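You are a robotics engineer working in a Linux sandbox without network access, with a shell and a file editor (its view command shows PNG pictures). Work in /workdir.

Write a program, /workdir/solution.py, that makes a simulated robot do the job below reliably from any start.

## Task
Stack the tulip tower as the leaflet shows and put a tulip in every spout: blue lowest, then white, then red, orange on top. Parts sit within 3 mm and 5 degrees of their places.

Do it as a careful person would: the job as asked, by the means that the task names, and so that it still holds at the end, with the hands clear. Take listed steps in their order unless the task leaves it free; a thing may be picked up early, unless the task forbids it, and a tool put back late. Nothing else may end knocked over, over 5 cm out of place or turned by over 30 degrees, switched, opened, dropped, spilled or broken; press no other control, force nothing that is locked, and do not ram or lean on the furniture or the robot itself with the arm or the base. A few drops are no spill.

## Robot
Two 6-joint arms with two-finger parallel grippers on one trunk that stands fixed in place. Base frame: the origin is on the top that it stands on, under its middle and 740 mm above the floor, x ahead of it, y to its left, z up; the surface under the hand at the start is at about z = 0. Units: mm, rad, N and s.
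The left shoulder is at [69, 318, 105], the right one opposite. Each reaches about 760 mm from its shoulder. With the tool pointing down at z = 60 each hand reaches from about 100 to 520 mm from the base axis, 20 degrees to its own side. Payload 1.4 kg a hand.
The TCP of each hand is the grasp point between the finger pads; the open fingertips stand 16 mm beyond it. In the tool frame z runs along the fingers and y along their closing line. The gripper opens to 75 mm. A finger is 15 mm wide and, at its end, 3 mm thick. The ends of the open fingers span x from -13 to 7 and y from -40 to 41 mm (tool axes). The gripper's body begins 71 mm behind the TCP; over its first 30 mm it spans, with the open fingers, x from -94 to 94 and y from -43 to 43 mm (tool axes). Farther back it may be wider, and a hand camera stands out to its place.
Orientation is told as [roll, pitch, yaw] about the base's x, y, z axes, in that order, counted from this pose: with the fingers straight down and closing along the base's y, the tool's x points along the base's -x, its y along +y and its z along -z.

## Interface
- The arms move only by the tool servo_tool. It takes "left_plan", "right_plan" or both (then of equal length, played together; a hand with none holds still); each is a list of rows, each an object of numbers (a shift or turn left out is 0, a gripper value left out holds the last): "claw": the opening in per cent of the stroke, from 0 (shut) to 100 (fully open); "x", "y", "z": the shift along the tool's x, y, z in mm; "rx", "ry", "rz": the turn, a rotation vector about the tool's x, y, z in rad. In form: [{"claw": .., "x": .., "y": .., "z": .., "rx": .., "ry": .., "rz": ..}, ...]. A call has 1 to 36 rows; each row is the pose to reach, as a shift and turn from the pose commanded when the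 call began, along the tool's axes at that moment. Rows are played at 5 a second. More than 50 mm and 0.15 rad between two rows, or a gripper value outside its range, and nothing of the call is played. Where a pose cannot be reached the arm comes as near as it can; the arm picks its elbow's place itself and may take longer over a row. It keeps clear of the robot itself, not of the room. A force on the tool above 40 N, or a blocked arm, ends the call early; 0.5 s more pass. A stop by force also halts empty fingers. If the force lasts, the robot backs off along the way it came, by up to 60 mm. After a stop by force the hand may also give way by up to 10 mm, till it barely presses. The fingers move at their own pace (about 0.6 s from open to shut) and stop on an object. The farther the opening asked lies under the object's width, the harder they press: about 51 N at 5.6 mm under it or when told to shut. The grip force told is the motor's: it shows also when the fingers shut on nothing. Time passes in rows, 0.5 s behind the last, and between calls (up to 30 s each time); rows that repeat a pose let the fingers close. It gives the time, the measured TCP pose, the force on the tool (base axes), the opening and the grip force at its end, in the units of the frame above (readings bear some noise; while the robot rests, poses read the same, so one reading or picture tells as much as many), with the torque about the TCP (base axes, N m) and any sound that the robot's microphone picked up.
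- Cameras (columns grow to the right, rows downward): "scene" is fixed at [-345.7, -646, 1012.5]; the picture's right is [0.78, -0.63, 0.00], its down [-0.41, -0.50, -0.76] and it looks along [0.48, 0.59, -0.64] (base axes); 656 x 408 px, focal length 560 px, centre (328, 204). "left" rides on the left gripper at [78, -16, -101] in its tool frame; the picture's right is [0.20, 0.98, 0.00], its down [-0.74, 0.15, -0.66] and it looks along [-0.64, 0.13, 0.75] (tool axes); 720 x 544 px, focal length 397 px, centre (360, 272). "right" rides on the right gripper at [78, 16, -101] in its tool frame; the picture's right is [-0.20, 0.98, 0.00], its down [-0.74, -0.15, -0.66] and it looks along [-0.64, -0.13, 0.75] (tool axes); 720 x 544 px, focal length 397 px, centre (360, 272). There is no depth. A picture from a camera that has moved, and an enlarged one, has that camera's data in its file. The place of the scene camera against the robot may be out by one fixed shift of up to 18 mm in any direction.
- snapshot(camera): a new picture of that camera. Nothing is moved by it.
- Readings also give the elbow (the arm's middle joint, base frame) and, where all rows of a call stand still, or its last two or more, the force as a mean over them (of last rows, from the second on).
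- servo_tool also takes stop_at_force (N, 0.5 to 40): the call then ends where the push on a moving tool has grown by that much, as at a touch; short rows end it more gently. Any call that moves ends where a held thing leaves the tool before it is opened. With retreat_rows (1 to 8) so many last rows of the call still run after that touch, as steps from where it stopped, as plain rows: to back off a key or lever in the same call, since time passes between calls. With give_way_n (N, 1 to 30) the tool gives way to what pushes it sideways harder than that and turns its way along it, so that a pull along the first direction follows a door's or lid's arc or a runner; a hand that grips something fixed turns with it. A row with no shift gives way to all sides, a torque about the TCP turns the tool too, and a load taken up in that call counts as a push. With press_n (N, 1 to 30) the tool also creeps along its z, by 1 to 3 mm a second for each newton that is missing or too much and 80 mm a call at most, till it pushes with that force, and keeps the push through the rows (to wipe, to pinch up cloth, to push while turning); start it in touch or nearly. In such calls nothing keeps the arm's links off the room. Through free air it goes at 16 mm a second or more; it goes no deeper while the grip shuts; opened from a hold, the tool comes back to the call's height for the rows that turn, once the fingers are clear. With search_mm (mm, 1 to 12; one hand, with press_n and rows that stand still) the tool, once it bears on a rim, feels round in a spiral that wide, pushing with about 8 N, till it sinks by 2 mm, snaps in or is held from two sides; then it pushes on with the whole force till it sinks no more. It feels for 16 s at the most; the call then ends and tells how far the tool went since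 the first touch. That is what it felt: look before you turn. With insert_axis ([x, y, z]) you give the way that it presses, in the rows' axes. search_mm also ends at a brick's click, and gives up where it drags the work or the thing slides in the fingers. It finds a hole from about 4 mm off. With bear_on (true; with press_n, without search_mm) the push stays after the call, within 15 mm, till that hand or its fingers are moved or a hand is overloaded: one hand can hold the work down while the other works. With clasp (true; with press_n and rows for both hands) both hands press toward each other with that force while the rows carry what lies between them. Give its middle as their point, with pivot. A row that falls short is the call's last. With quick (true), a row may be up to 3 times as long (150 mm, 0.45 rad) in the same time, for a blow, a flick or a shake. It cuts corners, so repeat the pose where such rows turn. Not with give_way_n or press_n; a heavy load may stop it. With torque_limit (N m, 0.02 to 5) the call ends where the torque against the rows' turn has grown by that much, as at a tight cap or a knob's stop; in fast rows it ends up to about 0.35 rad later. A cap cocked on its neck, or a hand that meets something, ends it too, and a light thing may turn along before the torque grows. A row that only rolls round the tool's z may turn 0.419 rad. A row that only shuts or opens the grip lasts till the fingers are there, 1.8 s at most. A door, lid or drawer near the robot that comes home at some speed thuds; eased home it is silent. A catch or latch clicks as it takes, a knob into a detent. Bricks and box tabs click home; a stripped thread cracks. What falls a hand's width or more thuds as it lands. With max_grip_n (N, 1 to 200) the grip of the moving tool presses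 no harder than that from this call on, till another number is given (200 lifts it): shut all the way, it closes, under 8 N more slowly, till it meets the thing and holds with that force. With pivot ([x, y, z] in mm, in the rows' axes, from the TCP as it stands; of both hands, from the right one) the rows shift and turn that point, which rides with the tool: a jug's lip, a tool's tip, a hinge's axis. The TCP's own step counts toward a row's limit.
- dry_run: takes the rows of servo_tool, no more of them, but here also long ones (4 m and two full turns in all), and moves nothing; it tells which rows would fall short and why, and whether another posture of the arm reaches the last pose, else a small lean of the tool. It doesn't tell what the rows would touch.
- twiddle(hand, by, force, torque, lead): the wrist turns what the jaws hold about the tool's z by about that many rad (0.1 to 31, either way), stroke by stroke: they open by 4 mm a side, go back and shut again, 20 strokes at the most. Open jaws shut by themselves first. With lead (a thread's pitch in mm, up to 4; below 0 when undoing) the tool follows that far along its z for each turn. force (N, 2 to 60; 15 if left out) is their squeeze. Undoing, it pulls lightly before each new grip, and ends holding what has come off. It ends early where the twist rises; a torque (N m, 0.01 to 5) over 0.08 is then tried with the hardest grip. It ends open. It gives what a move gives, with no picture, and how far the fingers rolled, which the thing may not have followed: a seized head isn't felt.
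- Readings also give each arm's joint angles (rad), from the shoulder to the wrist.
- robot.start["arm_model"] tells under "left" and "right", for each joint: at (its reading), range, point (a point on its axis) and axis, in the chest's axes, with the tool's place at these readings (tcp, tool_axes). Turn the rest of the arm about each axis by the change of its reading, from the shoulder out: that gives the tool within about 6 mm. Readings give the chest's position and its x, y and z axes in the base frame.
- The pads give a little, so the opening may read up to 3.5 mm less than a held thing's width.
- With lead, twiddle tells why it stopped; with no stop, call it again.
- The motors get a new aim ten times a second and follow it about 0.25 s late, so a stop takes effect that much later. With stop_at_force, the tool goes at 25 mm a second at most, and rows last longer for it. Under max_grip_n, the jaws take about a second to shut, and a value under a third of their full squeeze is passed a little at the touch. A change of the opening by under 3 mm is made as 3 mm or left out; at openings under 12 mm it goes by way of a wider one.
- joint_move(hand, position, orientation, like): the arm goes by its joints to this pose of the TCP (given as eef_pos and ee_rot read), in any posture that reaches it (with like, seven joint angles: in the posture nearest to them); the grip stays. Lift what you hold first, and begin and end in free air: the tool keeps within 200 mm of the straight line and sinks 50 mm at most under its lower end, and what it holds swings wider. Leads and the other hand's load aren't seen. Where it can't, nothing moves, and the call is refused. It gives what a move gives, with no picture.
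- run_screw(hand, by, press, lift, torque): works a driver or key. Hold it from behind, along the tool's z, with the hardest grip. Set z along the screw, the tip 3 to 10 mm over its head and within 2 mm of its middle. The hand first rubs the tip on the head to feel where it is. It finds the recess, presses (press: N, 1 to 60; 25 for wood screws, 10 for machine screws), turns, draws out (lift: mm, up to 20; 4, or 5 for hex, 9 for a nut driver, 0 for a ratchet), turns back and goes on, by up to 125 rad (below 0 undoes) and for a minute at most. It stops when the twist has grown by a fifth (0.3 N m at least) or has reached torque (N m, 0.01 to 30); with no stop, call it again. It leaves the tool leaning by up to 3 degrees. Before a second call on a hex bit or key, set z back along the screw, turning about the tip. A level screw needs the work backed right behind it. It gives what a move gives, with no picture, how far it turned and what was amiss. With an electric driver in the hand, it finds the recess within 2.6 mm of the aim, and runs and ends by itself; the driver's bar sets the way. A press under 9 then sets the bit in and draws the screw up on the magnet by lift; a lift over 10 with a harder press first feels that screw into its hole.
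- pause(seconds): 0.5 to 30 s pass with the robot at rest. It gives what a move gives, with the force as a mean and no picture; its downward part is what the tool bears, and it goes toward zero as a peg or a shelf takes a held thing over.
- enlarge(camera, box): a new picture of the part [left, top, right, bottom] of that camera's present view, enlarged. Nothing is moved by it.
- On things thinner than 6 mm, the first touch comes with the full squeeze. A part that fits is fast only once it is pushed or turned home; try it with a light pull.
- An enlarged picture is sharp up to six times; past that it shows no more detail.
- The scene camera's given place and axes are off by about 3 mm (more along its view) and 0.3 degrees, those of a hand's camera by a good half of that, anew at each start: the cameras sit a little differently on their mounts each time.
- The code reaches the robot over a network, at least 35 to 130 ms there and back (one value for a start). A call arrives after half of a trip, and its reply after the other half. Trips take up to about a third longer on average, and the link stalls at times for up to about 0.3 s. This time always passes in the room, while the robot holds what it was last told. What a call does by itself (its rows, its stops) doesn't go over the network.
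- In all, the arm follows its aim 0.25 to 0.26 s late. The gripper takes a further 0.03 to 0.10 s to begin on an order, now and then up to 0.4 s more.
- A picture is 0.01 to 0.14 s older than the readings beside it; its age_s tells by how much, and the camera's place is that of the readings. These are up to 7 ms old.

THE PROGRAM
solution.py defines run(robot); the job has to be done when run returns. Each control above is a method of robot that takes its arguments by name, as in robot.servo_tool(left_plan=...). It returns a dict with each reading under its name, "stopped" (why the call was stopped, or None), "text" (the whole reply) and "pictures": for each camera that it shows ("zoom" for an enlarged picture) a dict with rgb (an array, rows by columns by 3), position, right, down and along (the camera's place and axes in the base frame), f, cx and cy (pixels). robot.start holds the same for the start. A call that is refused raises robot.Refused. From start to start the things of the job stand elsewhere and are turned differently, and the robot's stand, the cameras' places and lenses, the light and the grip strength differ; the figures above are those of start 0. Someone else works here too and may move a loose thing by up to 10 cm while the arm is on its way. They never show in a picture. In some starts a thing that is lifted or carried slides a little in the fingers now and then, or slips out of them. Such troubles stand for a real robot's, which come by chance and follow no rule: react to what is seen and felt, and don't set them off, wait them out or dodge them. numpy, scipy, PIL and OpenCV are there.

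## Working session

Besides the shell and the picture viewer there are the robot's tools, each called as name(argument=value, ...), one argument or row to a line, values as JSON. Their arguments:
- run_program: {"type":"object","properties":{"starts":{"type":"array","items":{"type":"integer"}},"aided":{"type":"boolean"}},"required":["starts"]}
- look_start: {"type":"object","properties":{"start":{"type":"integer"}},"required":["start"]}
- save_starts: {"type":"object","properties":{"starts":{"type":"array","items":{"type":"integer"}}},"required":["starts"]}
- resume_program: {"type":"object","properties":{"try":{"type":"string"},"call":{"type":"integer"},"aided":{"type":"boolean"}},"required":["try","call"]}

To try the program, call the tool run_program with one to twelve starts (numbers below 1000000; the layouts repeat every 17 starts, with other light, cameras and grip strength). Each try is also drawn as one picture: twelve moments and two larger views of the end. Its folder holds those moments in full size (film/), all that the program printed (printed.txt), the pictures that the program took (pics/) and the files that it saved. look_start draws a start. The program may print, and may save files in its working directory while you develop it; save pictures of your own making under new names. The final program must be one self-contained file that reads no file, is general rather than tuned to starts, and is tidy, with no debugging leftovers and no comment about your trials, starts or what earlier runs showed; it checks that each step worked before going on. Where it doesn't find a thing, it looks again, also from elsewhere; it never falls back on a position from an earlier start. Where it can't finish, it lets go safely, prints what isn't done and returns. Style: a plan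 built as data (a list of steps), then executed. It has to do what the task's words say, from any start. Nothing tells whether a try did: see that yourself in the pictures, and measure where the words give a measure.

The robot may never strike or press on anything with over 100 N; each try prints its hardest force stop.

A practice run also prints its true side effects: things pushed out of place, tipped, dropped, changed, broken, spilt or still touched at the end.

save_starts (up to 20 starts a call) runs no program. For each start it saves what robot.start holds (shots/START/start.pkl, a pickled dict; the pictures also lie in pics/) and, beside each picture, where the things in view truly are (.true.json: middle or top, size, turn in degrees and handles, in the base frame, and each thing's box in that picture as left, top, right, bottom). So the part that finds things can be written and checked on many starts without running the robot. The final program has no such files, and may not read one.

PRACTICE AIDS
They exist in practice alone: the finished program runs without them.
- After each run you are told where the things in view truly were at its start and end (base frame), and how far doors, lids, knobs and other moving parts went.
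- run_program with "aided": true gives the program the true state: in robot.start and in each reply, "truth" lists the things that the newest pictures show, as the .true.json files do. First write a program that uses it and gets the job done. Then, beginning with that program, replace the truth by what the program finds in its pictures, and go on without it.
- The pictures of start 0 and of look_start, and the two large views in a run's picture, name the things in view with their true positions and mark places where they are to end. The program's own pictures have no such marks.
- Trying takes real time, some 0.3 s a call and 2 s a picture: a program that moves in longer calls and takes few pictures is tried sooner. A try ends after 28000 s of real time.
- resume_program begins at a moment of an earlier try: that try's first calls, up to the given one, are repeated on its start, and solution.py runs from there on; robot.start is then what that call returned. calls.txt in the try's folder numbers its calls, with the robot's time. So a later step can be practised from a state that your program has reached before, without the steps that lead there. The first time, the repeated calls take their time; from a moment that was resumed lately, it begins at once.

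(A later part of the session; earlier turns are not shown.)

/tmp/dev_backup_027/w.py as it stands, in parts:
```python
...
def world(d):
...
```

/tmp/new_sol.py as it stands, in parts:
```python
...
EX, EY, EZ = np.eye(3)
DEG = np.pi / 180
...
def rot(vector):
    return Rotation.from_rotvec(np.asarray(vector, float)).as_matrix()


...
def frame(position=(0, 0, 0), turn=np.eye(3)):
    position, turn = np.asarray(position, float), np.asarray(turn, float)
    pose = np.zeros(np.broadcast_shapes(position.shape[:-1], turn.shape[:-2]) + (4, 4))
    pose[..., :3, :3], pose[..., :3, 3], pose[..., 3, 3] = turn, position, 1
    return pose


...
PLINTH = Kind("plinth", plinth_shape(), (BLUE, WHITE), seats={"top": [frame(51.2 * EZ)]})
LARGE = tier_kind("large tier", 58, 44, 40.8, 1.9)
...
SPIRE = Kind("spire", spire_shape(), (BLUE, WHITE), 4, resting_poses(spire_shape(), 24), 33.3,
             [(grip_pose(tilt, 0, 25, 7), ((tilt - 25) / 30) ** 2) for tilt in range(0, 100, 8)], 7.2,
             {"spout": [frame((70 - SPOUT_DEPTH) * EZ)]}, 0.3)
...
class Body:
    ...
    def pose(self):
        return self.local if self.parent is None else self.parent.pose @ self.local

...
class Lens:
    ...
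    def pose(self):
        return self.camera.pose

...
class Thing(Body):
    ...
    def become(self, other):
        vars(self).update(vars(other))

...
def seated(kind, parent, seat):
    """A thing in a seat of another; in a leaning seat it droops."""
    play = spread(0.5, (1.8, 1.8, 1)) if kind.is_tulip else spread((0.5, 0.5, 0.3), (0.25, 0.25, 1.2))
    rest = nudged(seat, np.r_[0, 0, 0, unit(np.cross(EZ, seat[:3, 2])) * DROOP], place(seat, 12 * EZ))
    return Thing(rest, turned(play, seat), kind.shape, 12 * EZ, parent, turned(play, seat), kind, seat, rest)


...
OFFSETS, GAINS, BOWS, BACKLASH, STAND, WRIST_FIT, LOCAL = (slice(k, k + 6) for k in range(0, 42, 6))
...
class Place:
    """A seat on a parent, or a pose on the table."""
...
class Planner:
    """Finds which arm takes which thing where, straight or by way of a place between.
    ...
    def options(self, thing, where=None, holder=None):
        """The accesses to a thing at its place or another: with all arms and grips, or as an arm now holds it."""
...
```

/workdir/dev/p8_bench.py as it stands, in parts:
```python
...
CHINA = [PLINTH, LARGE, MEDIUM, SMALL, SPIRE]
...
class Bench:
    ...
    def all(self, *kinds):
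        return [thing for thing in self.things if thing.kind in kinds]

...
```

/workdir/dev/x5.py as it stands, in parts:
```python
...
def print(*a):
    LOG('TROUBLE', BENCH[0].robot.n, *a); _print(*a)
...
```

```bash
cd /workdir/dev; cat rp.py; echo ------; cat z_dev.py; echo -----; cat x5.py x6.py; echo ----; cat pl.py; ls -lt *.py | head -30; nproc
```

```text
"""replay helper: from rp import *; R=Replay(dir)"""
import pickle,cv2,numpy as np,os,sys
class End(BaseException): pass
class Replay:
    class Refused(Exception): pass
    def __init__(s,d,stop=None,strict=True):
        s.f=open(d+'/calls.pkl','rb');s.start=pickle.load(s.f);s.n=0;s.stop=stop;s.strict=strict
    def __getattr__(s,name):
        def call(**kw):
            if s.stop and s.n>=s.stop: raise End()
            try: nm,k,r=pickle.load(s.f)
            except EOFError: raise End()
            if nm!=name: print('DIVERGED at',s.n+1,nm,name);raise End()
            if k is None: raise s.Refused(r)
            s.n+=1;s.last=r
            r['pictures']={c:dict(p,rgb=cv2.imdecode(p['rgb'],1)) for c,p in r['pictures'].items()}
            return r
        return call
def calls(d):
    f=open(d+'/calls.pkl','rb');pickle.load(f)
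    while 1:
        try: yield pickle.load(f)
        except EOFError: return
def load(d,path=None):
    """namespace of the program as it was run"""
    ns={'__name__':'__main__'};src=path or d+'/solution.py'
    exec(compile(open(src).read(),src,'exec'),ns);ns['Recorder']=lambda r:r
    return ns
------


# ---- development hooks (never part of the final program)
import pickle, time, os
from PIL import Image
np.set_printoptions(precision=1, suppress=True, linewidth=200)
TIMES, T0 = {}, time.time()
def LOG(*a):
    with open('dev.log', 'a') as f: f.write(' '.join(map(str, a)) + '\n')
class Recorder:
    def __init__(self, robot):
        self._r, self.start, self.Refused, self.n, self.t = robot, robot.start, robot.Refused, 0, 0
        self.f = open('calls.pkl', 'wb'); pickle.dump(robot.start, self.f); self.truth = None
    def __getattr__(self, name):
        def call(**kw):
            t0 = time.time()
            try: r = getattr(self._r, name)(**kw); e = TIMES.setdefault(name + ':' + kw.get('camera', ''), [0, 0]); e[0] += 1; e[1] += time.time() - t0
            except self.Refused as e:
                pickle.dump((name, None, str(e)), self.f); LOG('REFUSED', name, e); raise
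            self.n += 1; self.t = r.get('time_s', self.t)
            s = {k: v for k, v in r.items() if k != 'pictures'}
            s['pictures'] = {c: dict(p, rgb=cv2.imencode('.png', np.asarray(p['rgb']), [cv2.IMWRITE_PNG_COMPRESSION, 1])[1]) for c, p in r.get('pictures', {}).items()}
            pickle.dump((name, kw, s), self.f); self.f.flush()
            if r.get('truth'): self.truth = r['truth']
            if r.get('stopped'): LOG('STOPPED', self.n, r['stopped'])
            return r
        return call
def _draw(view, bodies, others):
    im = np.clip(255 * (view.rgb / 255) ** .8, 0, 255).astype(np.uint8).copy()
    S = solids_of(dict.fromkeys(list(bodies) + list(others)))
    for b in bodies:
        e = Edges(view, b.shape, b.pose, S, 500)
        for p, w in zip(e.pixels, e.weights):
            cv2.circle(im, tuple(np.rint(p * 16).astype(int)), 12, (0, 255, 0) if w > .5 else (255, 0, 255), -1, cv2.LINE_AA, 4)
    return im
_fit = Bench.fit
_count = itertools.count()
DRAW = True
def _dev_fit(self, views, groups, needed=(), *o):
    k = next(_count); t = time.process_time()
    made = []
    init, improve = Fit.__init__, Fit.improve
    if getattr(init, 'spy', 0): init, improve = init.spy
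    outer = Fit.__init__, Fit.improve
    def spy(f, *a, **kw):
        init(f, *a, **kw); made.append(f); tell(f)
    def spy2(f, s, *a):
        old = f.score(); improve(f, s, *a)
        if f.score() != old: tell(f, 'AFRESH' if a else 'WIDER')
    spy.spy = init, improve
    def tell(f, tag=''):
        sc = lambda b=None, v=None: '%.2f/%d' % (f.tally(b, v)[2] / (f.tally(b, v)[0] + 8), f.tally(b, v)[0])
        txt = ' '.join(v.name[0] + ':' + sc(None, v) for v in views)
        txt += ' | ' + ' '.join(b.kind.name[:5] + ':' + sc([b]) for g in groups for b in g if b in needed or f.denies([b]))
        for a_ in self.arms:
            if a_.tool in f.slots:
                d = offset(f.before[a_.tool][0], a_.tool.local, a_.tool.anchor); txt += ' | %s %s %s' % (a_.name[0], d[:3], d[3:] / DEG) if abs(d[:3]).max() > 2 else ''
        for b in needed:
            d = offset(f.before[b][0], b.local, b.anchor); txt += ' | %s %s %s' % (b.kind.name[:5], d[:3], d[3:] / DEG) if abs(d * [1, 1, 1, 60, 60, 60]).max() > .7 else ''
        LOG('  fit', k, 'call', getattr(self.robot, 'n', 0), txt, '%.1fs' % (time.process_time() - t), tag)
        if DRAW:
            os.makedirs('fits', exist_ok=True)
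            for v in views: Image.fromarray(_draw(v, [b for g in groups for b in g], self.bodies())).save('fits/%03d_%s.jpg' % (k, v.name), quality=85)
    Fit.__init__, Fit.improve = spy, spy2
    try: r = _fit(self, views, groups, needed, *o)
    finally: Fit.__init__, Fit.improve = outer
    if r is None: LOG('  fit', k, 'REJECTED')
    return r
Bench.fit = _dev_fit
_rec = recognise
def recognise(view, kinds, spot, known, fallen):
    t = time.process_time(); s, k, p = _rec(view, kinds, spot, known, fallen)
    LOG('  recognise', view.name, spot[:2], '%.2f' % s, k and (k.name, p[:3, 3], round(np.degrees(np.arccos(min(1, p[2, 2]))))), '%.1fs' % (time.process_time() - t))
    return s, k, p
KINDS = {k.name: k for k in CHINA + list(TULIPS.values()) + [SOME_TULIP, HOLDER, LEAFLET]}
def dump_world(bench, name='world.pkl'):
    th = bench.things
    pickle.dump(dict(things=[(t.kind.name, t.pose, th.index(t.parent) if t.parent in th else None, t.seat) for t in th],
                     scene=(bench.scene.camera.local, bench.scene.f), arms=[(a.errors, a.doubt, a.motors, a.way) for a in bench.arms]), open(name, 'wb'))
-----


_run, _survey = run, Bench.survey
BENCH = []
def _dev_survey(self):
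    BENCH.append(self)
    try: _survey(self)
    finally: dump_world(self)
Bench.survey = _dev_survey
def run(robot):
    try: _run(Recorder(robot))
    finally:
        dump_world(BENCH[0], 'end.pkl')
        LOG('END cpu %.0f real %.0f' % (time.process_time(), time.time() - T0))
_measure, _confirm, _carry, _print, _read = Worker.measure, Worker.confirm, Job.carry, print, Bench.read_holder
_mis = lambda t, w: np.round(misfit(t, w) * np.array([1, 1, 1 / DEG]), 1)
def _m(self, arm, where):
    r = _measure(self, arm, where); LOG('   misfit', _mis(arm.load, where)); return r
def _c(self, thing, where, arm=None):
    try: _confirm(self, thing, where, arm)
    finally: LOG('   after', 'arm' if arm else 'AUDIT', thing.kind.name, _mis(thing, where))
def _k(self, thing, take, give, where):
    LOG('ITEM', thing.kind.name, give.arm.name, round(np.degrees(np.arctan2(give.grip[0,2],-give.grip[2,2]))), '%.0f+%.0f' % (take.cost, give.cost), where.parent and where.parent.kind.name, 'call', self.bench.robot.n, 'cpu %.0f real %.0f' % (time.process_time(), time.time() - T0))
    _carry(self, thing, take, give, where)
def _r(self, holder, *a):
    n = self.robot.n; _read(self, holder, *a); LOG('READ', self.robot.n - n, 'calls', [t.kind.name[:3] for t in self.group(holder)[1:]])
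def print(*a):
    LOG('TROUBLE', BENCH[0].robot.n, *a); _print(*a)
Worker.measure, Worker.confirm, Job.carry, Bench.read_holder = _m, _c, _k, _r
_sq = Worker.square_up
def _s(self, arm, where):
    t = where.parent; a = skew(t) / DEG; n = self.bench.robot.n
    try: _sq(self, arm, where)
    finally: LOG('   SKEW', t.kind.name, '%.1f -> %.1f' % (a, skew(t) / DEG), 'calls', self.bench.robot.n - n, ' '.join('%.1f' % (skew(p) / DEG) for p in self.bench.all(LARGE, MEDIUM, SMALL, SPIRE)))
Worker.square_up = _s
----
import cv2,numpy as np
def scatter(sets,xl,xr=(0,1),yr=(0,1),W=330):
    im=np.full((W,W,3),255,np.uint8)
    for k in range(11): cv2.line(im,(k*W//10,0),(k*W//10,W),(225,)*3);cv2.line(im,(0,k*W//10),(W,k*W//10),(225,)*3)
    for (x,y),c in sets:
        for a,b in zip(x,y): cv2.circle(im,(int((a-xr[0])/(xr[1]-xr[0])*W),int(W-(b-yr[0])/(yr[1]-yr[0])*W)),2,c,-1)
    cv2.putText(im,xl,(5,15),0,.5,(0,0,0));cv2.rectangle(im,(0,0),(W-1,W-1),(0,0,0));return im
-rw-r--r-- 1 agent agent   834 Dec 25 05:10 x8.py
-rw-r--r-- 1 agent agent 13618 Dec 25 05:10 p9b_handling.py
-rw-r--r-- 1 agent agent  1009 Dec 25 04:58 hue3.py
-rw-r--r-- 1 agent agent  6286 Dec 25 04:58 p9c_plan.py
-rw-r--r-- 1 agent agent 19093 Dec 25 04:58 p8_bench.py
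-rw-r--r-- 1 agent agent  1610 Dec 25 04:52 hue2.py
-rw-r--r-- 1 agent agent  1499 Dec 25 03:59 x5.py
-rw-r--r-- 1 agent agent 18040 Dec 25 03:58 p4_vision.py
-rw-r--r-- 1 agent agent   964 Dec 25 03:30 hue.py
-rw-r--r-- 1 agent agent   359 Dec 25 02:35 s4.py
-rw-r--r-- 1 agent agent  1051 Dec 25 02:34 s3.py
-rw-r--r-- 1 agent agent   748 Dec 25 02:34 s2.py
-rw-r--r-- 1 agent agent   562 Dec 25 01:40 x7.py
-rw-r--r-- 1 agent agent   848 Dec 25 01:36 r2.py
-rw-r--r-- 1 agent agent  6054 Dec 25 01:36 p4b_finding.py
-rw-r--r-- 1 agent agent  2704 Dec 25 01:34 r1.py
-rw-r--r-- 1 agent agent   366 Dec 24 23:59 x6.py
-rw-r--r-- 1 agent agent   632 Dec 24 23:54 g8.py
-rw-r--r-- 1 agent agent   969 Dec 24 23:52 g7.py
-rw-r--r-- 1 agent agent  1160 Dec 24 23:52 g6.py
-rw-r--r-- 1 agent agent   759 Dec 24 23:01 g5.py
-rw-r--r-- 1 agent agent   486 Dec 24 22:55 ends.py
-rw-r--r-- 1 agent agent   456 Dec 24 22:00 g4.py
-rw-r--r-- 1 agent agent  1332 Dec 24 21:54 f3.py
-rw-r--r-- 1 agent agent  4449 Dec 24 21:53 z_dev.py
-rw-r--r-- 1 agent agent   818 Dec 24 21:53 g3.py
-rw-r--r-- 1 agent agent  1028 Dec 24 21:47 g2.py
-rw-r--r-- 1 agent agent   734 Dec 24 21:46 g1.py
-rw-r--r-- 1 agent agent   675 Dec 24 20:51 k8.py
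-rw-r--r-- 1 agent agent  8323 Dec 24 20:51 p9_grasps.py
2
```

```bash
cd /workdir/dev; cat g1.py; echo ----; cat g2.py; echo ---; cat g6.py; echo ---; cat g7.py; echo ---; cat g8.py; echo ---; cat w.py; echo; echo ---; cat dv.py | head -60; ls /workdir/runs/*/world.pkl | wc -l; ls /workdir/shots | wc -l; cat /workdir/runs/035_start291/calls.txt | sed -n 40,104p | cut -c1-150
```

```text
from cs import *
import dv,sys
d='../runs/025_start14'
for k in map(int,sys.argv[1:]):
    c=case(d,k);views=None
    for name,search in (('fine',Search((),(8,6,4,3,2,1.5))),('finer',Search((),(4,3,2,1.5))),('near',NEAR),('coarse only',Search((1,),()))):
        b,views,groups,needed=restore(d,c,views);b.surveyed=True
        for thing in {link for group in groups for body in group for link in body.chain() if isinstance(link, Thing)}: thing.loosen()
        f=Fit([(v,g) for v in views for g in groups],b.bodies(),search)
        t=needed[0]
        print(k,name,'%.2f'%f.score(),[round(f.score([t],v),2) for v in views],offset(f.before[t][0],t.local,t.anchor)*(1,1,1,57,57,57), np.sqrt(np.diag(f.before[t][1]))*(1,1,1,57,57,57))
----
from cs import *
import dv,sys
FINE=Search((),(4,3,2,1.5))
for d in sys.argv[2:]:
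  for c in cases(d):
    if c['k']%int(sys.argv[1])!=1 or c['k']<12: continue
    views=None;out=[]
    for name,search in (('near',NEAR),('fine',FINE)):
        b,views,groups,needed=restore(d,c,views);b.surveyed=True
        for thing in {link for group in groups for body in group for link in body.chain() if isinstance(link, Thing)}: thing.loosen()
        f=Fit([(v,g) for v in views for g in groups],b.bodies(),search)
        t=needed[0] if needed else None
        out.append((f.score(),f.score([t]) if t else 0,t.pose.copy() if t else np.eye(4)))
        if name=='fine':
            f.run(NEAR);out.append((f.score(),f.score([t]) if t else 0,t.pose.copy() if t else np.eye(4)))
    df=lambda a,b:'%4.1f/%4.1f'%(norm(a[2][:3,3]-b[2][:3,3]),angle_between(a[2][:3,2],b[2][:3,2])/DEG)
    print(d[-11:],c['k'],c['stack'][1][:8],t and t.kind.name[:6],' '.join('%.3f(%.2f)'%o[:2] for o in out),df(out[0],out[1]),df(out[0],out[2]),flush=True)
---
"""yaw of the stacked parts against the plinth, as the fit before each case left them"""
from cs import *
import sys
for d in sys.argv[1:]:
    prev=None;print(d)
    for c in cases(d):
        if prev is not None and prev['stack'][1] in ('measure','confirm','audit') and prev['ok']:
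            b,_,_,_=restore(d,c,[]) ; pl=b.all(PLINTH)[0]
            row=[]
            for k in CHINA:
                t=b.all(k)[0]
                if t is pl or pl in t.chain()[1:] or (t.parent in [a.tool for a in b.arms]):
                    y=np.degrees(np.arctan2(t.pose[1,0],t.pose[0,0]));row.append('%5.1f'%((y+45)%90-45))
            ld=[(a.name[0],a.load.kind.name[:3]) for a in b.arms if a.load]
            n=prev['things'][prev['needed'][0]] if prev['needed'] else None
            if prev['stack'][1]=='confirm' and n:
                t=b.things[[i for i,x in enumerate(c['things']) if x[0]==n[0]][0]]
                print(prev['k'],'after',n[0][:6],last,np.round((t.pose[:3,3]-pl.pose[:3,3])[:2]),' '.join(row))
            elif ld and ld[0][1] in('lar','med','sma','spi'): print(prev['k'],'    ',ld,' '.join(row))
            last=ld or last
        prev=c
---
"""the tulip against its spout through an insertion: tangential, normal, axial offsets of foot and head"""
from cs import *
import sys
d=sys.argv[1];ks=[range(int(a.split('-')[0]),int(a.split('-')[1])+1) for a in sys.argv[2:]]
for c in cases(d):
    if any(c['k'] in r for r in ks) and c['stack'][1] in ('measure','confirm'):
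        b,views,groups,needed=restore(d,c);b.surveyed=True
        t=needed[0];par=needed[1] if len(needed)>1 else t.parent
        def tell():
            seat=min((par.pose@s for s in par.kind.seats['spout']),key=lambda s:norm(s[:3,3]-t.pose[:3,3]))
            up=seat[:3,2];tang=unit(np.cross(EZ,up));nor=np.cross(tang,up)
            y=np.degrees(np.arctan2(par.pose[1,0],par.pose[0,0]))
            return ' '.join(str(np.round((place(t.pose,z*EZ)-place(seat,z*EZ))@np.array([tang,nor,up]).T,1)) for z in (0,98))+' yaw %.1f'%((y+45)%90-45)
        s=tell();b.fit(views,groups,needed);print(c['k'],c['n'],c['stack'][1:4:2],s,'->',tell())
---
from cs import *
import sys
d=sys.argv[1];play=float(sys.argv[2]);st=None
yaw=lambda t:(np.degrees(np.arctan2(t.pose[1,0],t.pose[0,0]))+45)%90-45
for c in cases(d):
    if c['k']<52: continue
    b,views,groups,needed=restore(d,c);b.surveyed=True;pl=b.all(PLINTH)[0]
    pl.play=spread((.8,.8,0),(0,0,play))
    if st: pl.local,pl.doubt=st
    f=b.fit(views,groups,needed);st=pl.local,pl.doubt
    if f and c['stack'][3]=='insert' or c['stack'][1]=='audit': print(c['k'],needed[-1].kind.name[:5],' '.join('%5.1f'%yaw(b.all(k)[0]) for k in CHINA),'plinth edges %d'%f.tally([pl])[0],'sd %.2f'%(np.sqrt(pl.doubt[5,5])/DEG),flush=True)
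---
from dv import *
KINDS = {k.name: k for k in CHINA + list(TULIPS.values()) + [SOME_TULIP, HOLDER, LEAFLET]}
def world(d):
    s=int(d.split('start')[1])
    class R: start=pickle.load(open(d+'/calls.pkl','rb'))
    b=Bench(R);W=pickle.load(open(d+'/world.pkl','rb'));b.missing={}
    for name,pose,par,seat in W['things']:
        b.things.append(standing(KINDS[name],pose) if par is None else None)
    for k,(name,pose,par,seat) in enumerate(W['things']):
        if par is not None:
            P=b.things[par];seat=min(sum(P.kind.seats.values(),[]),key=lambda s:abs(s-seat).sum());b.things[k]=seated(KINDS[name],P,seat)
    b.leaflet=b.all(LEAFLET)[0];b.scene.camera.local=W['scene'][0]
    for a,(e,D,m,w) in zip(b.arms,W['arms']): a.errors,a.doubt,a.motors,a.way=e,D,m,w;a.aim=m;a.predict()
    return b

---
import glob,pickle,json,time,sys
from PIL import Image
for f in sorted(glob.glob('/workdir/dev/p[0-9]*_*.py'),key=lambda f:f.replace('_','!')): exec(compile(open(f).read(),f,'exec'))
np.set_printoptions(precision=2,suppress=True,linewidth=200)
def draw(view,items,others=(),sc=1,gain=1):
    im=cv2.resize(np.clip(view.rgb*gain,0,255).astype(np.uint8),None,fx=sc,fy=sc,interpolation=cv2.INTER_CUBIC)
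    S=Solids(list(items)+list(others))
    for sh,po in items:
        e=Edges(view,sh,po,S,3000)
        for p,w in zip(e.pixels,e.weights):
            cv2.circle(im,tuple(np.rint(((p+.5)*sc-.5)*16).astype(int)),12,(0,255,0) if w>.5 else (255,0,255),-1,cv2.LINE_AA,4)
    return im
def sheet(ims,out='/tmp/a.png',cols=3,scale=1):
    ims=[cv2.resize(i,None,fx=scale,fy=scale,interpolation=cv2.INTER_AREA) for i in ims]
    h=max(i.shape[0] for i in ims);w=max(i.shape[1] for i in ims);rows=(len(ims)+cols-1)//cols
    W=np.zeros((h*rows,w*cols,3),np.uint8)
    for k,i in enumerate(ims): W[k//cols*h:k//cols*h+i.shape[0],k%cols*w:k%cols*w+i.shape[1]]=i
    Image.fromarray(W).save(out)

def wire(view,items,im=None,gain=1):
    im=np.clip(255*(view.rgb/255)**gain,0,255).astype(np.uint8).copy() if im is None else im
    for sh,po in items:
        for c in sh.corners:
            P=place(po,c)
            if ((P-view.eye)@view.pose[:3,2]).min()<5: continue
            cv2.polylines(im,[cv2.convexHull(np.rint(view.project(P)).astype(np.int32))],True,(0,255,0),1)
    return im
def loadpic(f):
    p=json.load(open(f[:-4]+'.json'));p['rgb']=np.array(Image.open(f).convert('RGB'));return p
def fixed(p,name='scene'): return View(name,p,Body(camera_pose(p)))
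120
23
40 98.0 s servo_tool
41 98.1 s snapshot
42 102.6 s dry_run
43 106.6 s servo_tool
44 106.7 s snapshot
45 110.9 s dry_run
46 114.5 s servo_tool
47 114.6 s snapshot
48 120.3 s dry_run
49 125.7 s servo_tool
50 127.8 s servo_tool
51 127.8 s snapshot
52 131.1 s enlarge
53 135.0 s dry_run
54 140.1 s servo_tool
55 140.2 s snapshot
56 143.6 s enlarge
57 147.0 s dry_run
58 152.8 s servo_tool
59 152.9 s snapshot
60 157.7 s enlarge
61 159.6 s dry_run
62 165.0 s servo_tool
63 165.1 s snapshot
64 171.5 s enlarge
65 173.8 s dry_run
66 178.4 s servo_tool
67 178.5 s snapshot
68 182.0 s enlarge
69 183.6 s dry_run
70 186.2 s servo_tool
71 186.3 s snapshot
72 190.9 s enlarge
73 192.9 s dry_run
74 198.3 s servo_tool
75 200.8 s servo_tool
76 200.8 s snapshot
77 207.1 s enlarge
78 209.5 s dry_run
79 212.3 s servo_tool
80 212.4 s snapshot
81 217.8 s enlarge
82 220.1 s dry_run
83 225.3 s servo_tool
84 225.4 s dry_run
85 230.6 s servo_tool
86 232.1 s servo_tool
87 232.2 s snapshot
88 235.8 s servo_tool
89 235.9 s snapshot
90 239.6 s servo_tool
91 239.7 s snapshot
92 242.8 s servo_tool
93 245.2 s servo_tool
94 245.3 s dry_run
95 248.4 s servo_tool
96 249.2 s joint_move
97 250.3 s pause
98 250.9 s dry_run
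99 255.9 s servo_tool
100 257.7 s servo_tool
101 258.2 s snapshot
102 258.3 s enlarge
103 288.6 s dry_run
104 293.2 s servo_tool
```

```bash
cd /workdir; for d in runs/*/world.pkl; do s=$(dirname $d); n=${s##*start}; echo "$((n%17)) $s"; done | sort -n -k1,1 -k2,2 | awk '{a[$1]=a[$1]" "$2} END{for(k in a) print k, a[k]}' | sed 's#runs/##g' | sort -n; cat dev/cs.py | head -50; sed -n 1,172p dev/p2_shapes.py | grep -n "class \|def " 
```

```text
0  016_start0 017_start0 021_start0 022_start0 024_start102 025_start102 026_start204 028_start221 030_start238 033_start272
1  017_start1 018_start1 019_start1 020_start1 023_start18 024_start103 025_start103 026_start205 028_start222 030_start239 033_start273
2  017_start2 021_start2 024_start104 025_start104 026_start206 028_start223 030_start240 032_start257 033_start257 033_start274
3  017_start3 021_start3 024_start105 025_start105 026_start207 029_start224 030_start224 030_start241 033_start275
4  017_start38 022_start38 026_start208 029_start225 030_start242
5  017_start22 019_start22 020_start22 023_start39 024_start107 026_start209 029_start226 030_start243 033_start277
6  017_start6 018_start6 019_start6 020_start6 024_start108 027_start210 029_start227 030_start244 032_start261 033_start278
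7  016_start7 017_start7 021_start7 023_start24 024_start109 026_start211 027_start228 030_start245 032_start262 033_start262
8  017_start8 019_start8 020_start8 027_start212 029_start229 030_start246 032_start263 033_start263
9  021_start9 029_start230 030_start230 030_start247 032_start264
10  021_start27 022_start27 032_start265
11  022_start28 029_start232 032_start266
12  023_start12 027_start216 029_start233 032_start267
13  022_start47 029_start234 032_start268 033_start268
14  023_start14 024_start14 025_start14 026_start14 027_start218 032_start269
15  023_start15 024_start15 025_start15 026_start202 027_start219 029_start236 032_start270
16  022_start67 026_start203 027_start220 028_start220 029_start237 033_start271
from dv import *
KINDS = {k.name: k for k in CHINA + list(TULIPS.values()) + [SOME_TULIP, HOLDER, LEAFLET]}
def cases(d):
    f=open(d+'/cases.pkl','rb')
    while 1:
        try: yield pickle.load(f)
        except EOFError: return
_b={}
def restore(d,c,views=None):
    if d not in _b:
        class R: start=pickle.load(open(d+'/calls.pkl','rb'))
        _b[d]=Bench(R)
    b=_b[d];b.rng=np.random.default_rng(0);b.missing={};b.scene.camera.local=c['scene']
    b.things=[Thing(l,D,KINDS[n].shape,pv,None,pl,KINDS[n],s,None if s is None else seated(KINDS[n],None,s).rest) for n,l,D,pv,p,s,pl in c['things']]
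    for t,row in zip(b.things,c['things']):
        p=row[4];t.parent=p and (b.things[p[1]] if p[0]=='t' else b.arms[p[1]].tool)
    b.leaflet=(b.all(LEAFLET) or [None])[0]
    for a,(e,D,m,w,g,l) in zip(b.arms,c['arms']): a.errors,a.doubt,a.motors,a.way,a.gap=e,D,m,w,g;a.aim=m;a.load=None if l is None else b.things[l];a.predict()
    cam=lambda n:Body(np.eye(4),spread(2,0.03),pivot=np.zeros(3),parent=b.scene.camera) if n=='scene' else next(a.camera for a in b.arms if a.name==n)
    if views is None: views=[View(n,dict(p,rgb=cv2.imdecode(p['rgb'],1)),cam(n)) for n,p in c['views']]
    else:
        for v in views: v.camera=cam(v.name)
    return b,views,[[b.things[i] for i in g] for g in c['groups']],[b.things[i] for i in c['needed']]
def case(d,k): return next(c for c in cases(d) if c['k']==k)
14:class Shape:
17:    def __init__(self, spacing=2.0):
22:    def hull(self, corners, paint):
29:    def count(self, length):
32:    def line(self, start, end, towards=(0, 0, 0), facing=(0, 0, 0)):
39:    def circle(self, pose, radius):
43:    def box(self, low, high, paint, pose=np.eye(4), bevel=0.0):
52:    def string(self, start, end, radius, step=None):
56:    def foot(self, width, height):
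66:    def block(self, width, foot, top, paint, bevel=0.0):
69:    def rim(self, width, hollow, foot, top, paint, bevel=0.0):
78:    def lathe(self, pose, profile, circles=(), outlined=True):
89:    def decorate(self, width, span, foot, top):
97:    def add(self, other, pose):
106:    def done(self):
117:    def edges(self, eye):
131:class Solids:
134:    def __init__(self, placed):
145:    def cast(self, eye, rays, shrink=0.0):
160:    def distance(self, points, most):
```

```bash
cd /workdir/dev; sed -n 95,172p p2_shapes.py; cat p4b_finding.py | sed -n 1,75p
```

```text
                self.line(a, b, inward * np.sign(inward @ (points.mean(0) - a)), quarter[:3, 0])

    def add(self, other, pose):
        """Takes in the solids and edges of another shape."""
        turn = pose[:3, :3].T
        self.planes += list(other.planes @ inv(pose))
        self.corners += [place(pose, corners) for corners in other.corners]
        self.paints += list(other.paints)
        self.marks += list(other.marks @ linalg.block_diag(*[turn] * 4) + np.r_[pose[:3, 3], np.zeros(9)])
        self.limbs += list(other.limbs @ linalg.block_diag(turn, turn, np.eye(2)) + np.r_[pose[:3, 3], np.zeros(5)])

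    def done(self):
        self.planes, self.paints = np.array(self.planes), np.array(self.paints)
        self.centres = np.array([(c.min(0) + c.max(0)) / 2 for c in self.corners])
        self.radii = np.array([norm(c - m).max() for c, m in zip(self.corners, self.centres)])
        self.marks, self.limbs = np.reshape(self.marks, (-1, 12)), np.reshape(self.limbs, (-1, 8))
        self.beads = np.reshape(self.beads, (-1, 4))
        self.vertices = np.concatenate(self.corners)
        self.middle = (self.vertices.min(0) + self.vertices.max(0)) / 2
        self.reach = norm(self.vertices - self.middle).max()
        return self

    def edges(self, eye):
        """Rows of (point, tangent, blue or outer side, face normal) with the outlines as seen from eye."""
        centre, axis, radius, slope = self.limbs[:, :3], self.limbs[:, 3:6], self.limbs[:, 6], self.limbs[:, 7]
        height = np.sum((eye - centre) * axis, 1)
        across = eye - centre - height[:, None] * axis
        cos = np.clip((radius + slope * height) / np.maximum(norm(across), 1e-6), -1, 1)[:, None]
        rows = [self.marks]
        for side in (1, -1):
            out = cos * unit(across) + side * np.sqrt(1 - cos ** 2) * np.cross(axis, unit(across))
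            tangent = unit(axis + slope[:, None] * out) * (abs(cos) < 0.97)
            rows.append(np.c_[centre + radius[:, None] * out, tangent, out, 0 * out])
        return np.concatenate(rows)


class Solids:
    """Shapes at their poses, gathered for ray casts and distances."""

    def __init__(self, placed):
        placed = list(placed)
        planes = [np.zeros((0, PLANES, 4))] + [shape.planes @ inv(pose) for shape, pose in placed]
        self.planes = np.concatenate(planes).astype(np.float32)
        self.centres = np.concatenate([np.zeros((0, 3))] + [place(pose, shape.centres) for shape, pose in placed])
        self.radii = np.concatenate([[]] + [shape.radii for shape, _ in placed])
        self.paints = np.concatenate([[]] + [shape.paints for shape, _ in placed]).astype(int)
        self.middles = np.reshape([place(pose, shape.middle) for shape, pose in placed], (-1, 3))
        self.reaches = np.array([shape.reach for shape, _ in placed])
        self.firsts = np.cumsum([0] + [len(shape.radii) for shape, _ in placed])

    def cast(self, eye, rays, shrink=0.0):
        """Distance to the first solid along each unit ray (inf for none), and its number (-1)."""
        to = self.centres - eye
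        ray, solid = np.nonzero(np.maximum(rays @ to.T, 0) ** 2 >= np.sum(to ** 2, 1) - self.radii ** 2)
        start = (self.planes @ np.r_[eye, 1].astype(np.float32))[solid] + np.float32(shrink)
        rate = (self.planes[solid, :, :3] @ rays[ray, :, None].astype(np.float32))[..., 0]
        cut = -start / np.where(abs(rate) < 1e-7, 1e-7, rate)
        enter = np.where(rate <= -1e-7, cut, 0).max(1, initial=0)
        leave = np.where(rate > -1e-7, cut, np.inf).min(1, initial=np.inf)
        hits = np.flatnonzero((enter > 0) & (enter < leave))
        hits = hits[np.argsort(-enter[hits])]
        depth, which = np.full(len(rays), np.inf), np.full(len(rays), -1)
        depth[ray[hits]], which[ray[hits]] = enter[hits], solid[hits]
        return depth, which

    def distance(self, points, most):
        """Distance from each point to the nearest solid, no more than that point's most."""
        nearest = np.array(most, float)
        point, group = np.nonzero(cdist(points, self.middles) < self.reaches + nearest[:, None])
        counts = np.diff(self.firsts)[group]
        point = np.repeat(point, counts)
        solid = np.arange(len(point)) + np.repeat(self.firsts[group] + counts - np.cumsum(counts), counts)
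        rough = norm(points[point] - self.centres[solid]) - self.radii[solid]
        point, solid, rough = (column[rough < nearest[point]] for column in (point, solid, rough))
        planes = self.planes[solid]
        gaps = (planes[..., :3] @ points[point, :, None].astype(np.float32))[..., 0] + planes[..., 3]
        np.minimum.at(nearest, point, np.maximum(gaps.max(1, initial=-np.inf), rough))
        return nearest


# ---------------------------------------------------------------- vision: finding things on the table

SEEN, SURE = 0.27, 0.45


@dataclass(eq=False)
class Thing(Body):
    """A body of a kind. If it is seated, seat is that seat on the parent, and rest how it should lie there."""
    kind: Kind = None
    seat: np.ndarray = None
    rest: np.ndarray = None

    def become(self, other):
        vars(self).update(vars(other))

    def paint_as(self, kind):
        self.kind, self.shape = kind, kind.shape

    def loosen(self):
        """Allows for what may have changed since it was last seen."""
        if self.seat is None:
            self.doubt = self.doubt + self.play
        else:
            self.local, self.doubt = self.rest, self.play


def turned(doubt, pose):
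    """A doubt in a pose's own axes, told in those of its parent."""
    both = np.kron(np.eye(2), pose[:3, :3])
    return both @ doubt @ both.T


def seated(kind, parent, seat):
    """A thing in a seat of another; in a leaning seat it droops."""
    play = spread(0.5, (1.8, 1.8, 1)) if kind.is_tulip else spread((0.5, 0.5, 0.3), (0.25, 0.25, 1.2))
    rest = nudged(seat, np.r_[0, 0, 0, unit(np.cross(EZ, seat[:3, 2])) * DROOP], place(seat, 12 * EZ))
    return Thing(rest, turned(play, seat), kind.shape, 12 * EZ, parent, turned(play, seat), kind, seat, rest)


def table_doubt(thing, shift, turn):
    """The doubt about a thing that rests on the table."""
    upright = abs(thing.local[2, 2]) > 0.99
    doubt = spread((shift, shift, 0.3 if upright else 1.5), (0.1, 0.1, turn) if upright else (2, 2, turn))
    return doubt + spread((0, 0, 2), (0.3, 1.5, 0)) * (thing.shape is LEAFLET.shape)


def standing(kind, pose=np.eye(4), shift=2.0, turn=1.0):
    play = spread((0.8, 0.8, 0), (0, 0, 0.12 if kind is PLINTH else 0.4))
    thing = Thing(pose, shape=kind.shape, kind=kind, play=play)
    thing.doubt = table_doubt(thing, shift, turn)
    return thing


def full_holder():
    """A holder, with a tulip surmised in each hole."""
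    holder = standing(HOLDER)
    return [holder] + [seated(SOME_TULIP, holder, seat) for seat in HOLDER.seats["hole"]]


def whole(group):
    """The kind of the first of some things, with the others on it."""
    root, shape = group[0], Shape()
    if len(group) == 1:
        return copy.copy(root.kind)
    for thing in group:
        shape.add(thing.shape, inv(root.pose) @ thing.pose)
    return Kind(root.kind.name, shape.done(), root.kind.telltales, 1)


def leads(view, kind, spots, known):
    """The spots at which a kind's telltale paints show outside the known bodies, best first and well apart."""
    mask = np.zeros(view.size[::-1], np.uint8)
    for body in known:
```

```bash
cd /workdir/dev; cat > q1.py <<'EOF'
from w import *
import sys
for d in sys.argv[1:]:
    b=world('../runs/'+d)
    print(d,[(t.kind.name[:5],*np.round(t.pose[:2,3]).astype(int).tolist(),round(np.degrees(np.arctan2(t.pose[1,0],t.pose[0,0])))) for t in b.things if t.parent is None], [np.round(a.errors[STAND][:3]) for a in b.arms], [np.round(a.errors[OFFSETS]/DEG,1) for a in b.arms])
print(b.arms[0].limits)
EOF
python q1.py 033_start274 033_start257 030_start240 028_start223 026_start206 033_start263 030_start246 029_start229 027_start212 020_start8
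```

```text
033_start274 [('leafl', 524, 319, 0), ('holde', 242, 601, -93), ('holde', 232, -6, 96), ('large', 144, 448, 29), ('mediu', 427, 574, 47), ('small', 431, 207, 87), ('spire', 375, -54, 29), ('plint', 282, 305, 90)] [array([-4.,  0., -2.]), array([-10.,   5.,  -2.])] [array([-0.7, -0.6,  1.3, -0.4,  2.8,  1. ]), array([-0.7,  0. ,  1.1, -1.3,  1.2,  2.2])]
033_start257 [('leafl', 550, 319, 0), ('holde', 242, 589, -93), ('holde', 233, -18, 96), ('large', 145, 438, 30), ('plint', 284, 294, 0), ('mediu', 428, 563, 47), ('small', 432, 195, -2), ('spire', 377, -66, 30)] [array([ -6., -10.,   1.]), array([-12.,  -7.,  -2.])] [array([-0.6,  0.9,  0.5, -0.4,  2.9,  1. ]), array([-0.9,  0.2,  0.2, -0.6,  1.1,  1.4])]
030_start240 [('leafl', 536, 303, 2), ('holde', 254, 585, -93), ('holde', 244, -20, 96), ('plint', 294, 290, 0), ('mediu', 439, 559, 47), ('small', 442, 193, 87), ('large', 157, 434, 29), ('spire', 386, -67, 28)] [array([  6., -14.,  -2.]), array([-1., -8., -2.])] [array([-0.7, -0.6,  1.2, -0.3,  2.8,  0.6]), array([-0.8,  0.1,  0.6, -1. ,  1.2,  1.7])]
028_start223 [('leafl', 531, 298, 1), ('holde', 232, -25, -84), ('holde', 241, 580, -93), ('small', 431, 188, 88), ('plint', 282, 287, 90), ('large', 145, 430, 30), ('spire', 375, -72, 29), ('mediu', 140, 431, 30)] [array([ -6., -18.,  -1.]), array([-11., -12.,  -0.])] [array([-0.5, -0. ,  1.2, -0.4,  2.8,  1.1]), array([-0.9, -0.2,  0.5, -0.5,  1. ,  1.4])]
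026_start206 [('leafl', 518, 301, 3), ('holde', 238, 583, 88), ('holde', 232, -21, -84), ('large', 142, 432, 30), ('mediu', 424, 558, 47), ('small', 429, 191, 88), ('plint', 281, 289, 0), ('spire', 375, -68, 29)] [array([ -7., -17.,  -2.]), array([-12.,  -9.,  -3.])] [array([-0.5, -0.1,  1.1, -0.4,  3. ,  0.8]), array([-0.6,  0.1,  0.6, -0.7,  1. ,  2. ])]
033_start263 [('leafl', 533, 330, -2), ('holde', 223, 496, -109), ('holde', 227, 19, 101), ('mediu', 431, 420, 8), ('small', 190, 298, 74), ('plint', 330, 250, 0), ('spire', 163, 197, 31), ('large', 404, 109, -10)] [array([-7.,  5., -2.]), array([-19.,   4.,  -1.])] [array([ 0.1, -0.2,  1.1, -0.4, -0.8, -4.1]), array([-0.4,  0.7, -0. , -0.8, -0.9, -0.2])]
030_start246 [('leafl', 541, 324, -2), ('holde', 226, 490, -108), ('holde', 231, 14, -79), ('mediu', 436, 414, 8), ('small', 194, 293, 74), ('plint', 334, 245, 90), ('spire', 167, 192, 89), ('large', 409, 103, 81)] [array([-4., -1., -5.]), array([-15.,   1.,  -1.])] [array([ 0.1,  0.4,  0.4,  0.2, -0.7, -4.3]), array([-0.5,  0.3,  0.9, -1.4, -0.7, -0.4])]
029_start229 [('leafl', 529, 330, 0), ('holde', 218, 502, -109), ('holde', 224, 25, 101), ('large', 401, 115, -9), ('mediu', 428, 426, 8), ('spire', 160, 203, -1), ('small', 187, 304, -16), ('plint', 328, 257, 0)] [array([-12.,  10.,  -2.]), array([-18.,   9.,  -1.])] [array([ 0.3,  0.4,  0.6, -0.3, -0.9, -4.3]), array([-0.1,  0.3,  0.1, -1. , -1.1, -0.1])]
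027_start212 [('holde', 230, 493, 71), ('holde', 237, 17, 101), ('large', 414, 107, 80), ('plint', 340, 248, 0), ('mediu', 440, 418, 8), ('spire', 173, 193, 89), ('small', 199, 297, 74), ('leafl', 541, 317, 1)] [array([ 1.,  1., -6.]), array([-11.,   1.,  -1.])] [array([ 0.5, -0.3,  0.7,  0.3, -0.8, -3.6]), array([-0.7,  0.8,  0.2, -1.6, -0.3, -0.8])]
020_start8 [('leafl', 523, 314, 1), ('holde', 213, 493, 71), ('large', 397, 106, 80), ('plint', 322, 247, 0), ('mediu', 422, 416, 8), ('small', 181, 295, 74), ('spire', 156, 194, -1), ('holde', 220, 16, -78)] [array([-16.,   1.,  -2.]), array([-20.,  -1.,  -2.])] [array([-0.2, -0.1,  1.2, -0.5, -0.5, -3.9]), array([ 1. , -0.3,  1.3, -1.9, -1.4,  0.6])]
[[-3.02 -1.54 -1.54 -1.54 -1.54 -2.06]
 [ 2.58  2.06  1.48  1.54  1.54  2.06]]
```

```bash
cd /workdir/dev; cat > q2.py <<'EOF'
from w import *
import sys
def stack(b,k):
    par=b.all(PLINTH)[0]
    for kind in CHINA[1:1+k]:
        t=b.all(kind)[0];t.become(seated(kind,par,par.kind.seats['top'][0]));par=t
    return par
def costs(b,t,where=None):
    o=Planner(b).options(t,where);n=len(o)//2
    return np.array([a.cost for a in o]).reshape(2,n)
if __name__=='__main__':
  for d in '033_start263 030_start246 029_start229 027_start212 020_start8'.split():
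    b=world('../runs/'+d);t=b.all(SPIRE)[0];pl=b.all(PLINTH)[0]
    t.local=frame(pl.local[:3,3]*(1,1,0)+(172-340,197-250,0),rot(EZ*-1*DEG))
    print(d,'now',costs(b,t).min(1))
    par=stack(b,3);print('   then',costs(b,t).round(0).tolist()); print('   give',costs(b,t,Place(par,par.kind.seats['top'][0])).round(0).tolist())
  for d in '033_start274 033_start257 030_start240 026_start206'.split():
    b=world('../runs/'+d);t=b.all(LARGE)[0];pl=b.all(PLINTH)[0]
    print(d,'now',costs(b,t).round(0).tolist())
    t.local=frame(pl.local[:3,3]*(1,1,0)+(170-290,459-300,0),rot(EZ*-155*DEG))
    print('   slipped',costs(b,t).round(0).tolist())
    print('   give',costs(b,t,Place(pl,pl.kind.seats['top'][0])).round(0).tolist())
EOF
python q2.py; grep -h "ITEM" ../runs/033_start263/dev.log | head -6;  grep -h "ITEM" ../runs/030_start246/dev.log | head -6; grep -h ITEM ../runs/029_start229/dev.log | head -6
```

```text
033_start263 now [0.5  1.77]
   then [[1.0, 1.0, 0.0, 1.0, 1.0, 2.0, 3.0, inf, inf, inf, inf, inf, inf], [inf, inf, 3.0, 2.0, 9.0, inf, inf, inf, inf, inf, inf, inf, inf]]
   give [[inf, inf, inf, inf, 4.0, 4.0, 5.0, 5.0, 5.0, 6.0, 6.0, 6.0, 10.0], [inf, inf, inf, inf, inf, inf, inf, inf, inf, 6.0, 6.0, 7.0, 10.0]]
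030_start246 now [0.51 1.79]
   then [[1.0, 1.0, 1.0, 1.0, 1.0, 2.0, 3.0, inf, inf, inf, inf, inf, inf], [inf, inf, 2.0, 2.0, 9.0, inf, inf, inf, inf, inf, inf, inf, inf]]
   give [[inf, inf, inf, inf, 4.0, 4.0, 5.0, 5.0, 5.0, 6.0, 6.0, 6.0, 10.0], [inf, inf, inf, inf, inf, inf, inf, inf, inf, 6.0, 6.0, 7.0, 10.0]]
029_start229 now [0.52 1.53]
   then [[1.0, 1.0, 1.0, 1.0, 1.0, 2.0, 3.0, inf, inf, inf, inf, inf, inf], [inf, inf, 5.0, 2.0, 8.0, inf, inf, inf, inf, inf, inf, inf, inf]]
   give [[inf, inf, inf, inf, 4.0, 4.0, 5.0, 5.0, 5.0, 6.0, 6.0, 6.0, 10.0], [inf, inf, inf, inf, inf, inf, inf, inf, inf, 6.0, 6.0, 7.0, 10.0]]
027_start212 now [0.49 2.11]
   then [[1.0, 1.0, 0.0, 1.0, 1.0, 2.0, 3.0, inf, inf, inf, inf, inf, inf], [inf, inf, 5.0, 2.0, inf, inf, inf, inf, inf, inf, inf, inf, inf]]
   give [[inf, inf, inf, inf, 4.0, 4.0, 5.0, 5.0, 5.0, 6.0, 6.0, 6.0, 10.0], [inf, inf, inf, inf, inf, inf, inf, inf, inf, 6.0, 6.0, 7.0, 10.0]]
020_start8 now [0.51 1.33]
   then [[1.0, 1.0, 1.0, 1.0, 1.0, 2.0, 3.0, inf, inf, inf, inf, inf, inf], [inf, inf, 4.0, 1.0, 7.0, inf, inf, inf, inf, inf, inf, inf, inf]]
   give [[inf, inf, inf, inf, 4.0, 4.0, 5.0, 5.0, 5.0, 6.0, 6.0, 6.0, 10.0], [inf, inf, inf, inf, inf, inf, inf, inf, inf, 6.0, 6.0, 7.0, 10.0]]
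033_start274 now [[inf, inf, 18.0, 14.0, 12.0, 11.0, 4.0, 2.0, 2.0, 2.0, inf, inf, inf, inf], [inf, inf, inf, inf, inf, inf, inf, inf, inf, inf, inf, inf, inf, inf]]
   slipped [[19.0, 14.0, 12.0, 9.0, 8.0, 7.0, 3.0, 1.0, 0.0, 1.0, 3.0, 5.0, 6.0, inf], [inf, inf, inf, inf, inf, inf, inf, inf, inf, inf, inf, inf, inf, inf]]
   give [[inf, inf, inf, inf, inf, 12.0, 7.0, 0.0, 0.0, 0.0, 2.0, 5.0, 4.0, 6.0], [inf, inf, inf, inf, inf, inf, inf, inf, inf, inf, inf, inf, 3.0, 4.0]]
033_start257 now [[inf, 22.0, 18.0, 13.0, 11.0, 10.0, 4.0, 3.0, 2.0, 3.0, inf, inf, inf, inf], [inf, inf, inf, inf, inf, inf, inf, inf, inf, inf, inf, inf, inf, inf]]
   slipped [[17.0, 14.0, 11.0, 9.0, 7.0, 7.0, 3.0, 1.0, 0.0, 2.0, 4.0, 6.0, 8.0, inf], [inf, inf, inf, inf, inf, inf, inf, inf, inf, inf, inf, inf, inf, inf]]
   give [[inf, inf, inf, inf, 15.0, 10.0, 6.0, 0.0, 0.0, 0.0, 1.0, 3.0, 3.0, 8.0], [inf, inf, inf, inf, inf, inf, inf, inf, inf, inf, inf, inf, 3.0, 4.0]]
030_start240 now [[inf, inf, 18.0, 14.0, 11.0, 11.0, 4.0, 2.0, 2.0, 2.0, inf, inf, inf, inf], [inf, inf, inf, inf, inf, inf, inf, inf, inf, inf, inf, inf, inf, inf]]
   slipped [[19.0, 14.0, 12.0, 9.0, 8.0, 7.0, 3.0, 1.0, 0.0, 1.0, 4.0, 5.0, 6.0, inf], [inf, inf, inf, inf, inf, inf, inf, inf, inf, inf, inf, inf, inf, inf]]
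   give [[inf, inf, inf, inf, 17.0, 11.0, 6.0, 0.0, 0.0, 0.0, 2.0, 4.0, 4.0, 6.0], [inf, inf, inf, inf, inf, inf, inf, inf, inf, inf, inf, inf, 3.0, 4.0]]
026_start206 now [[inf, inf, 19.0, 15.0, 12.0, 11.0, 5.0, 3.0, 2.0, 3.0, inf, inf, inf, inf], [inf, inf, inf, inf, inf, inf, inf, inf, inf, inf, inf, inf, inf, inf]]
   slipped [[17.0, 14.0, 12.0, 10.0, 8.0, 7.0, 4.0, 1.0, 0.0, 1.0, 3.0, 4.0, 6.0, inf], [inf, inf, inf, inf, inf, inf, inf, inf, inf, inf, inf, inf, inf, inf]]
   give [[inf, inf, inf, inf, inf, 12.0, 7.0, 0.0, 0.0, 0.0, 1.0, 3.0, 4.0, 7.0], [inf, inf, inf, inf, inf, inf, inf, inf, inf, inf, inf, inf, 3.0, 4.0]]
ITEM large tier left 20 0+0 plinth call 92 cpu 93 real 494
ITEM medium tier left 20 0+0 large tier call 127 cpu 109 real 643
ITEM medium tier left 20 0+0 large tier call 135 cpu 111 real 666
ITEM small tier left 20 10+9 medium tier call 167 cpu 124 real 801
ITEM spire left 32 7+4 small tier call 196 cpu 137 real 956
ITEM spire left 32 1+4 small tier call 202 cpu 139 real 976
ITEM large tier left 20 0+0 plinth call 110 cpu 99 real 540
ITEM medium tier left 20 0+0 large tier call 141 cpu 111 real 644
ITEM small tier left 20 12+10 medium tier call 169 cpu 124 real 729
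ITEM spire left 32 1+4 small tier call 201 cpu 139 real 839
ITEM blue tulip right 50 4+1 large tier call 233 cpu 157 real 946
ITEM blue tulip left 50 4+1 large tier call 270 cpu 173 real 1066
ITEM large tier left 20 0+0 plinth call 94 cpu 97 real 507
ITEM medium tier left 20 0+0 large tier call 129 cpu 112 real 628
ITEM small tier left 20 11+9 medium tier call 162 cpu 128 real 734
ITEM spire left 32 1+4 small tier call 199 cpu 147 real 916
ITEM blue tulip right 50 4+1 large tier call 231 cpu 163 real 1045
ITEM blue tulip left 50 3+1 large tier call 269 cpu 178 real 1177
```

```bash
cd /workdir/runs/035_start291; ls pics | tail -12; cat > /tmp/mm.py <<'EOF'
import sys
from PIL import Image
fs=sys.argv[1:]
ims=[Image.open(f).convert('RGB') for f in fs]
W=max(i.width for i in ims);H=max(i.height for i in ims);c=2
M=Image.new('RGB',(W*c,H*((len(ims)+c-1)//c)))
for k,i in enumerate(ims): M.paste(i,(k%c*W,k//c*H))
M.save('/tmp/a.png')
EOF
python /tmp/mm.py $(ls pics/*.png | tail -5 | head -5 | sed -n '1,5p' | tail -4)
```

```text
105_zoom.json
105_zoom.png
112_left.json
112_left.png
114_left.json
114_left.png
117_left.json
117_left.png
128_scene.json
128_scene.png
129_zoom.json
129_zoom.png
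```

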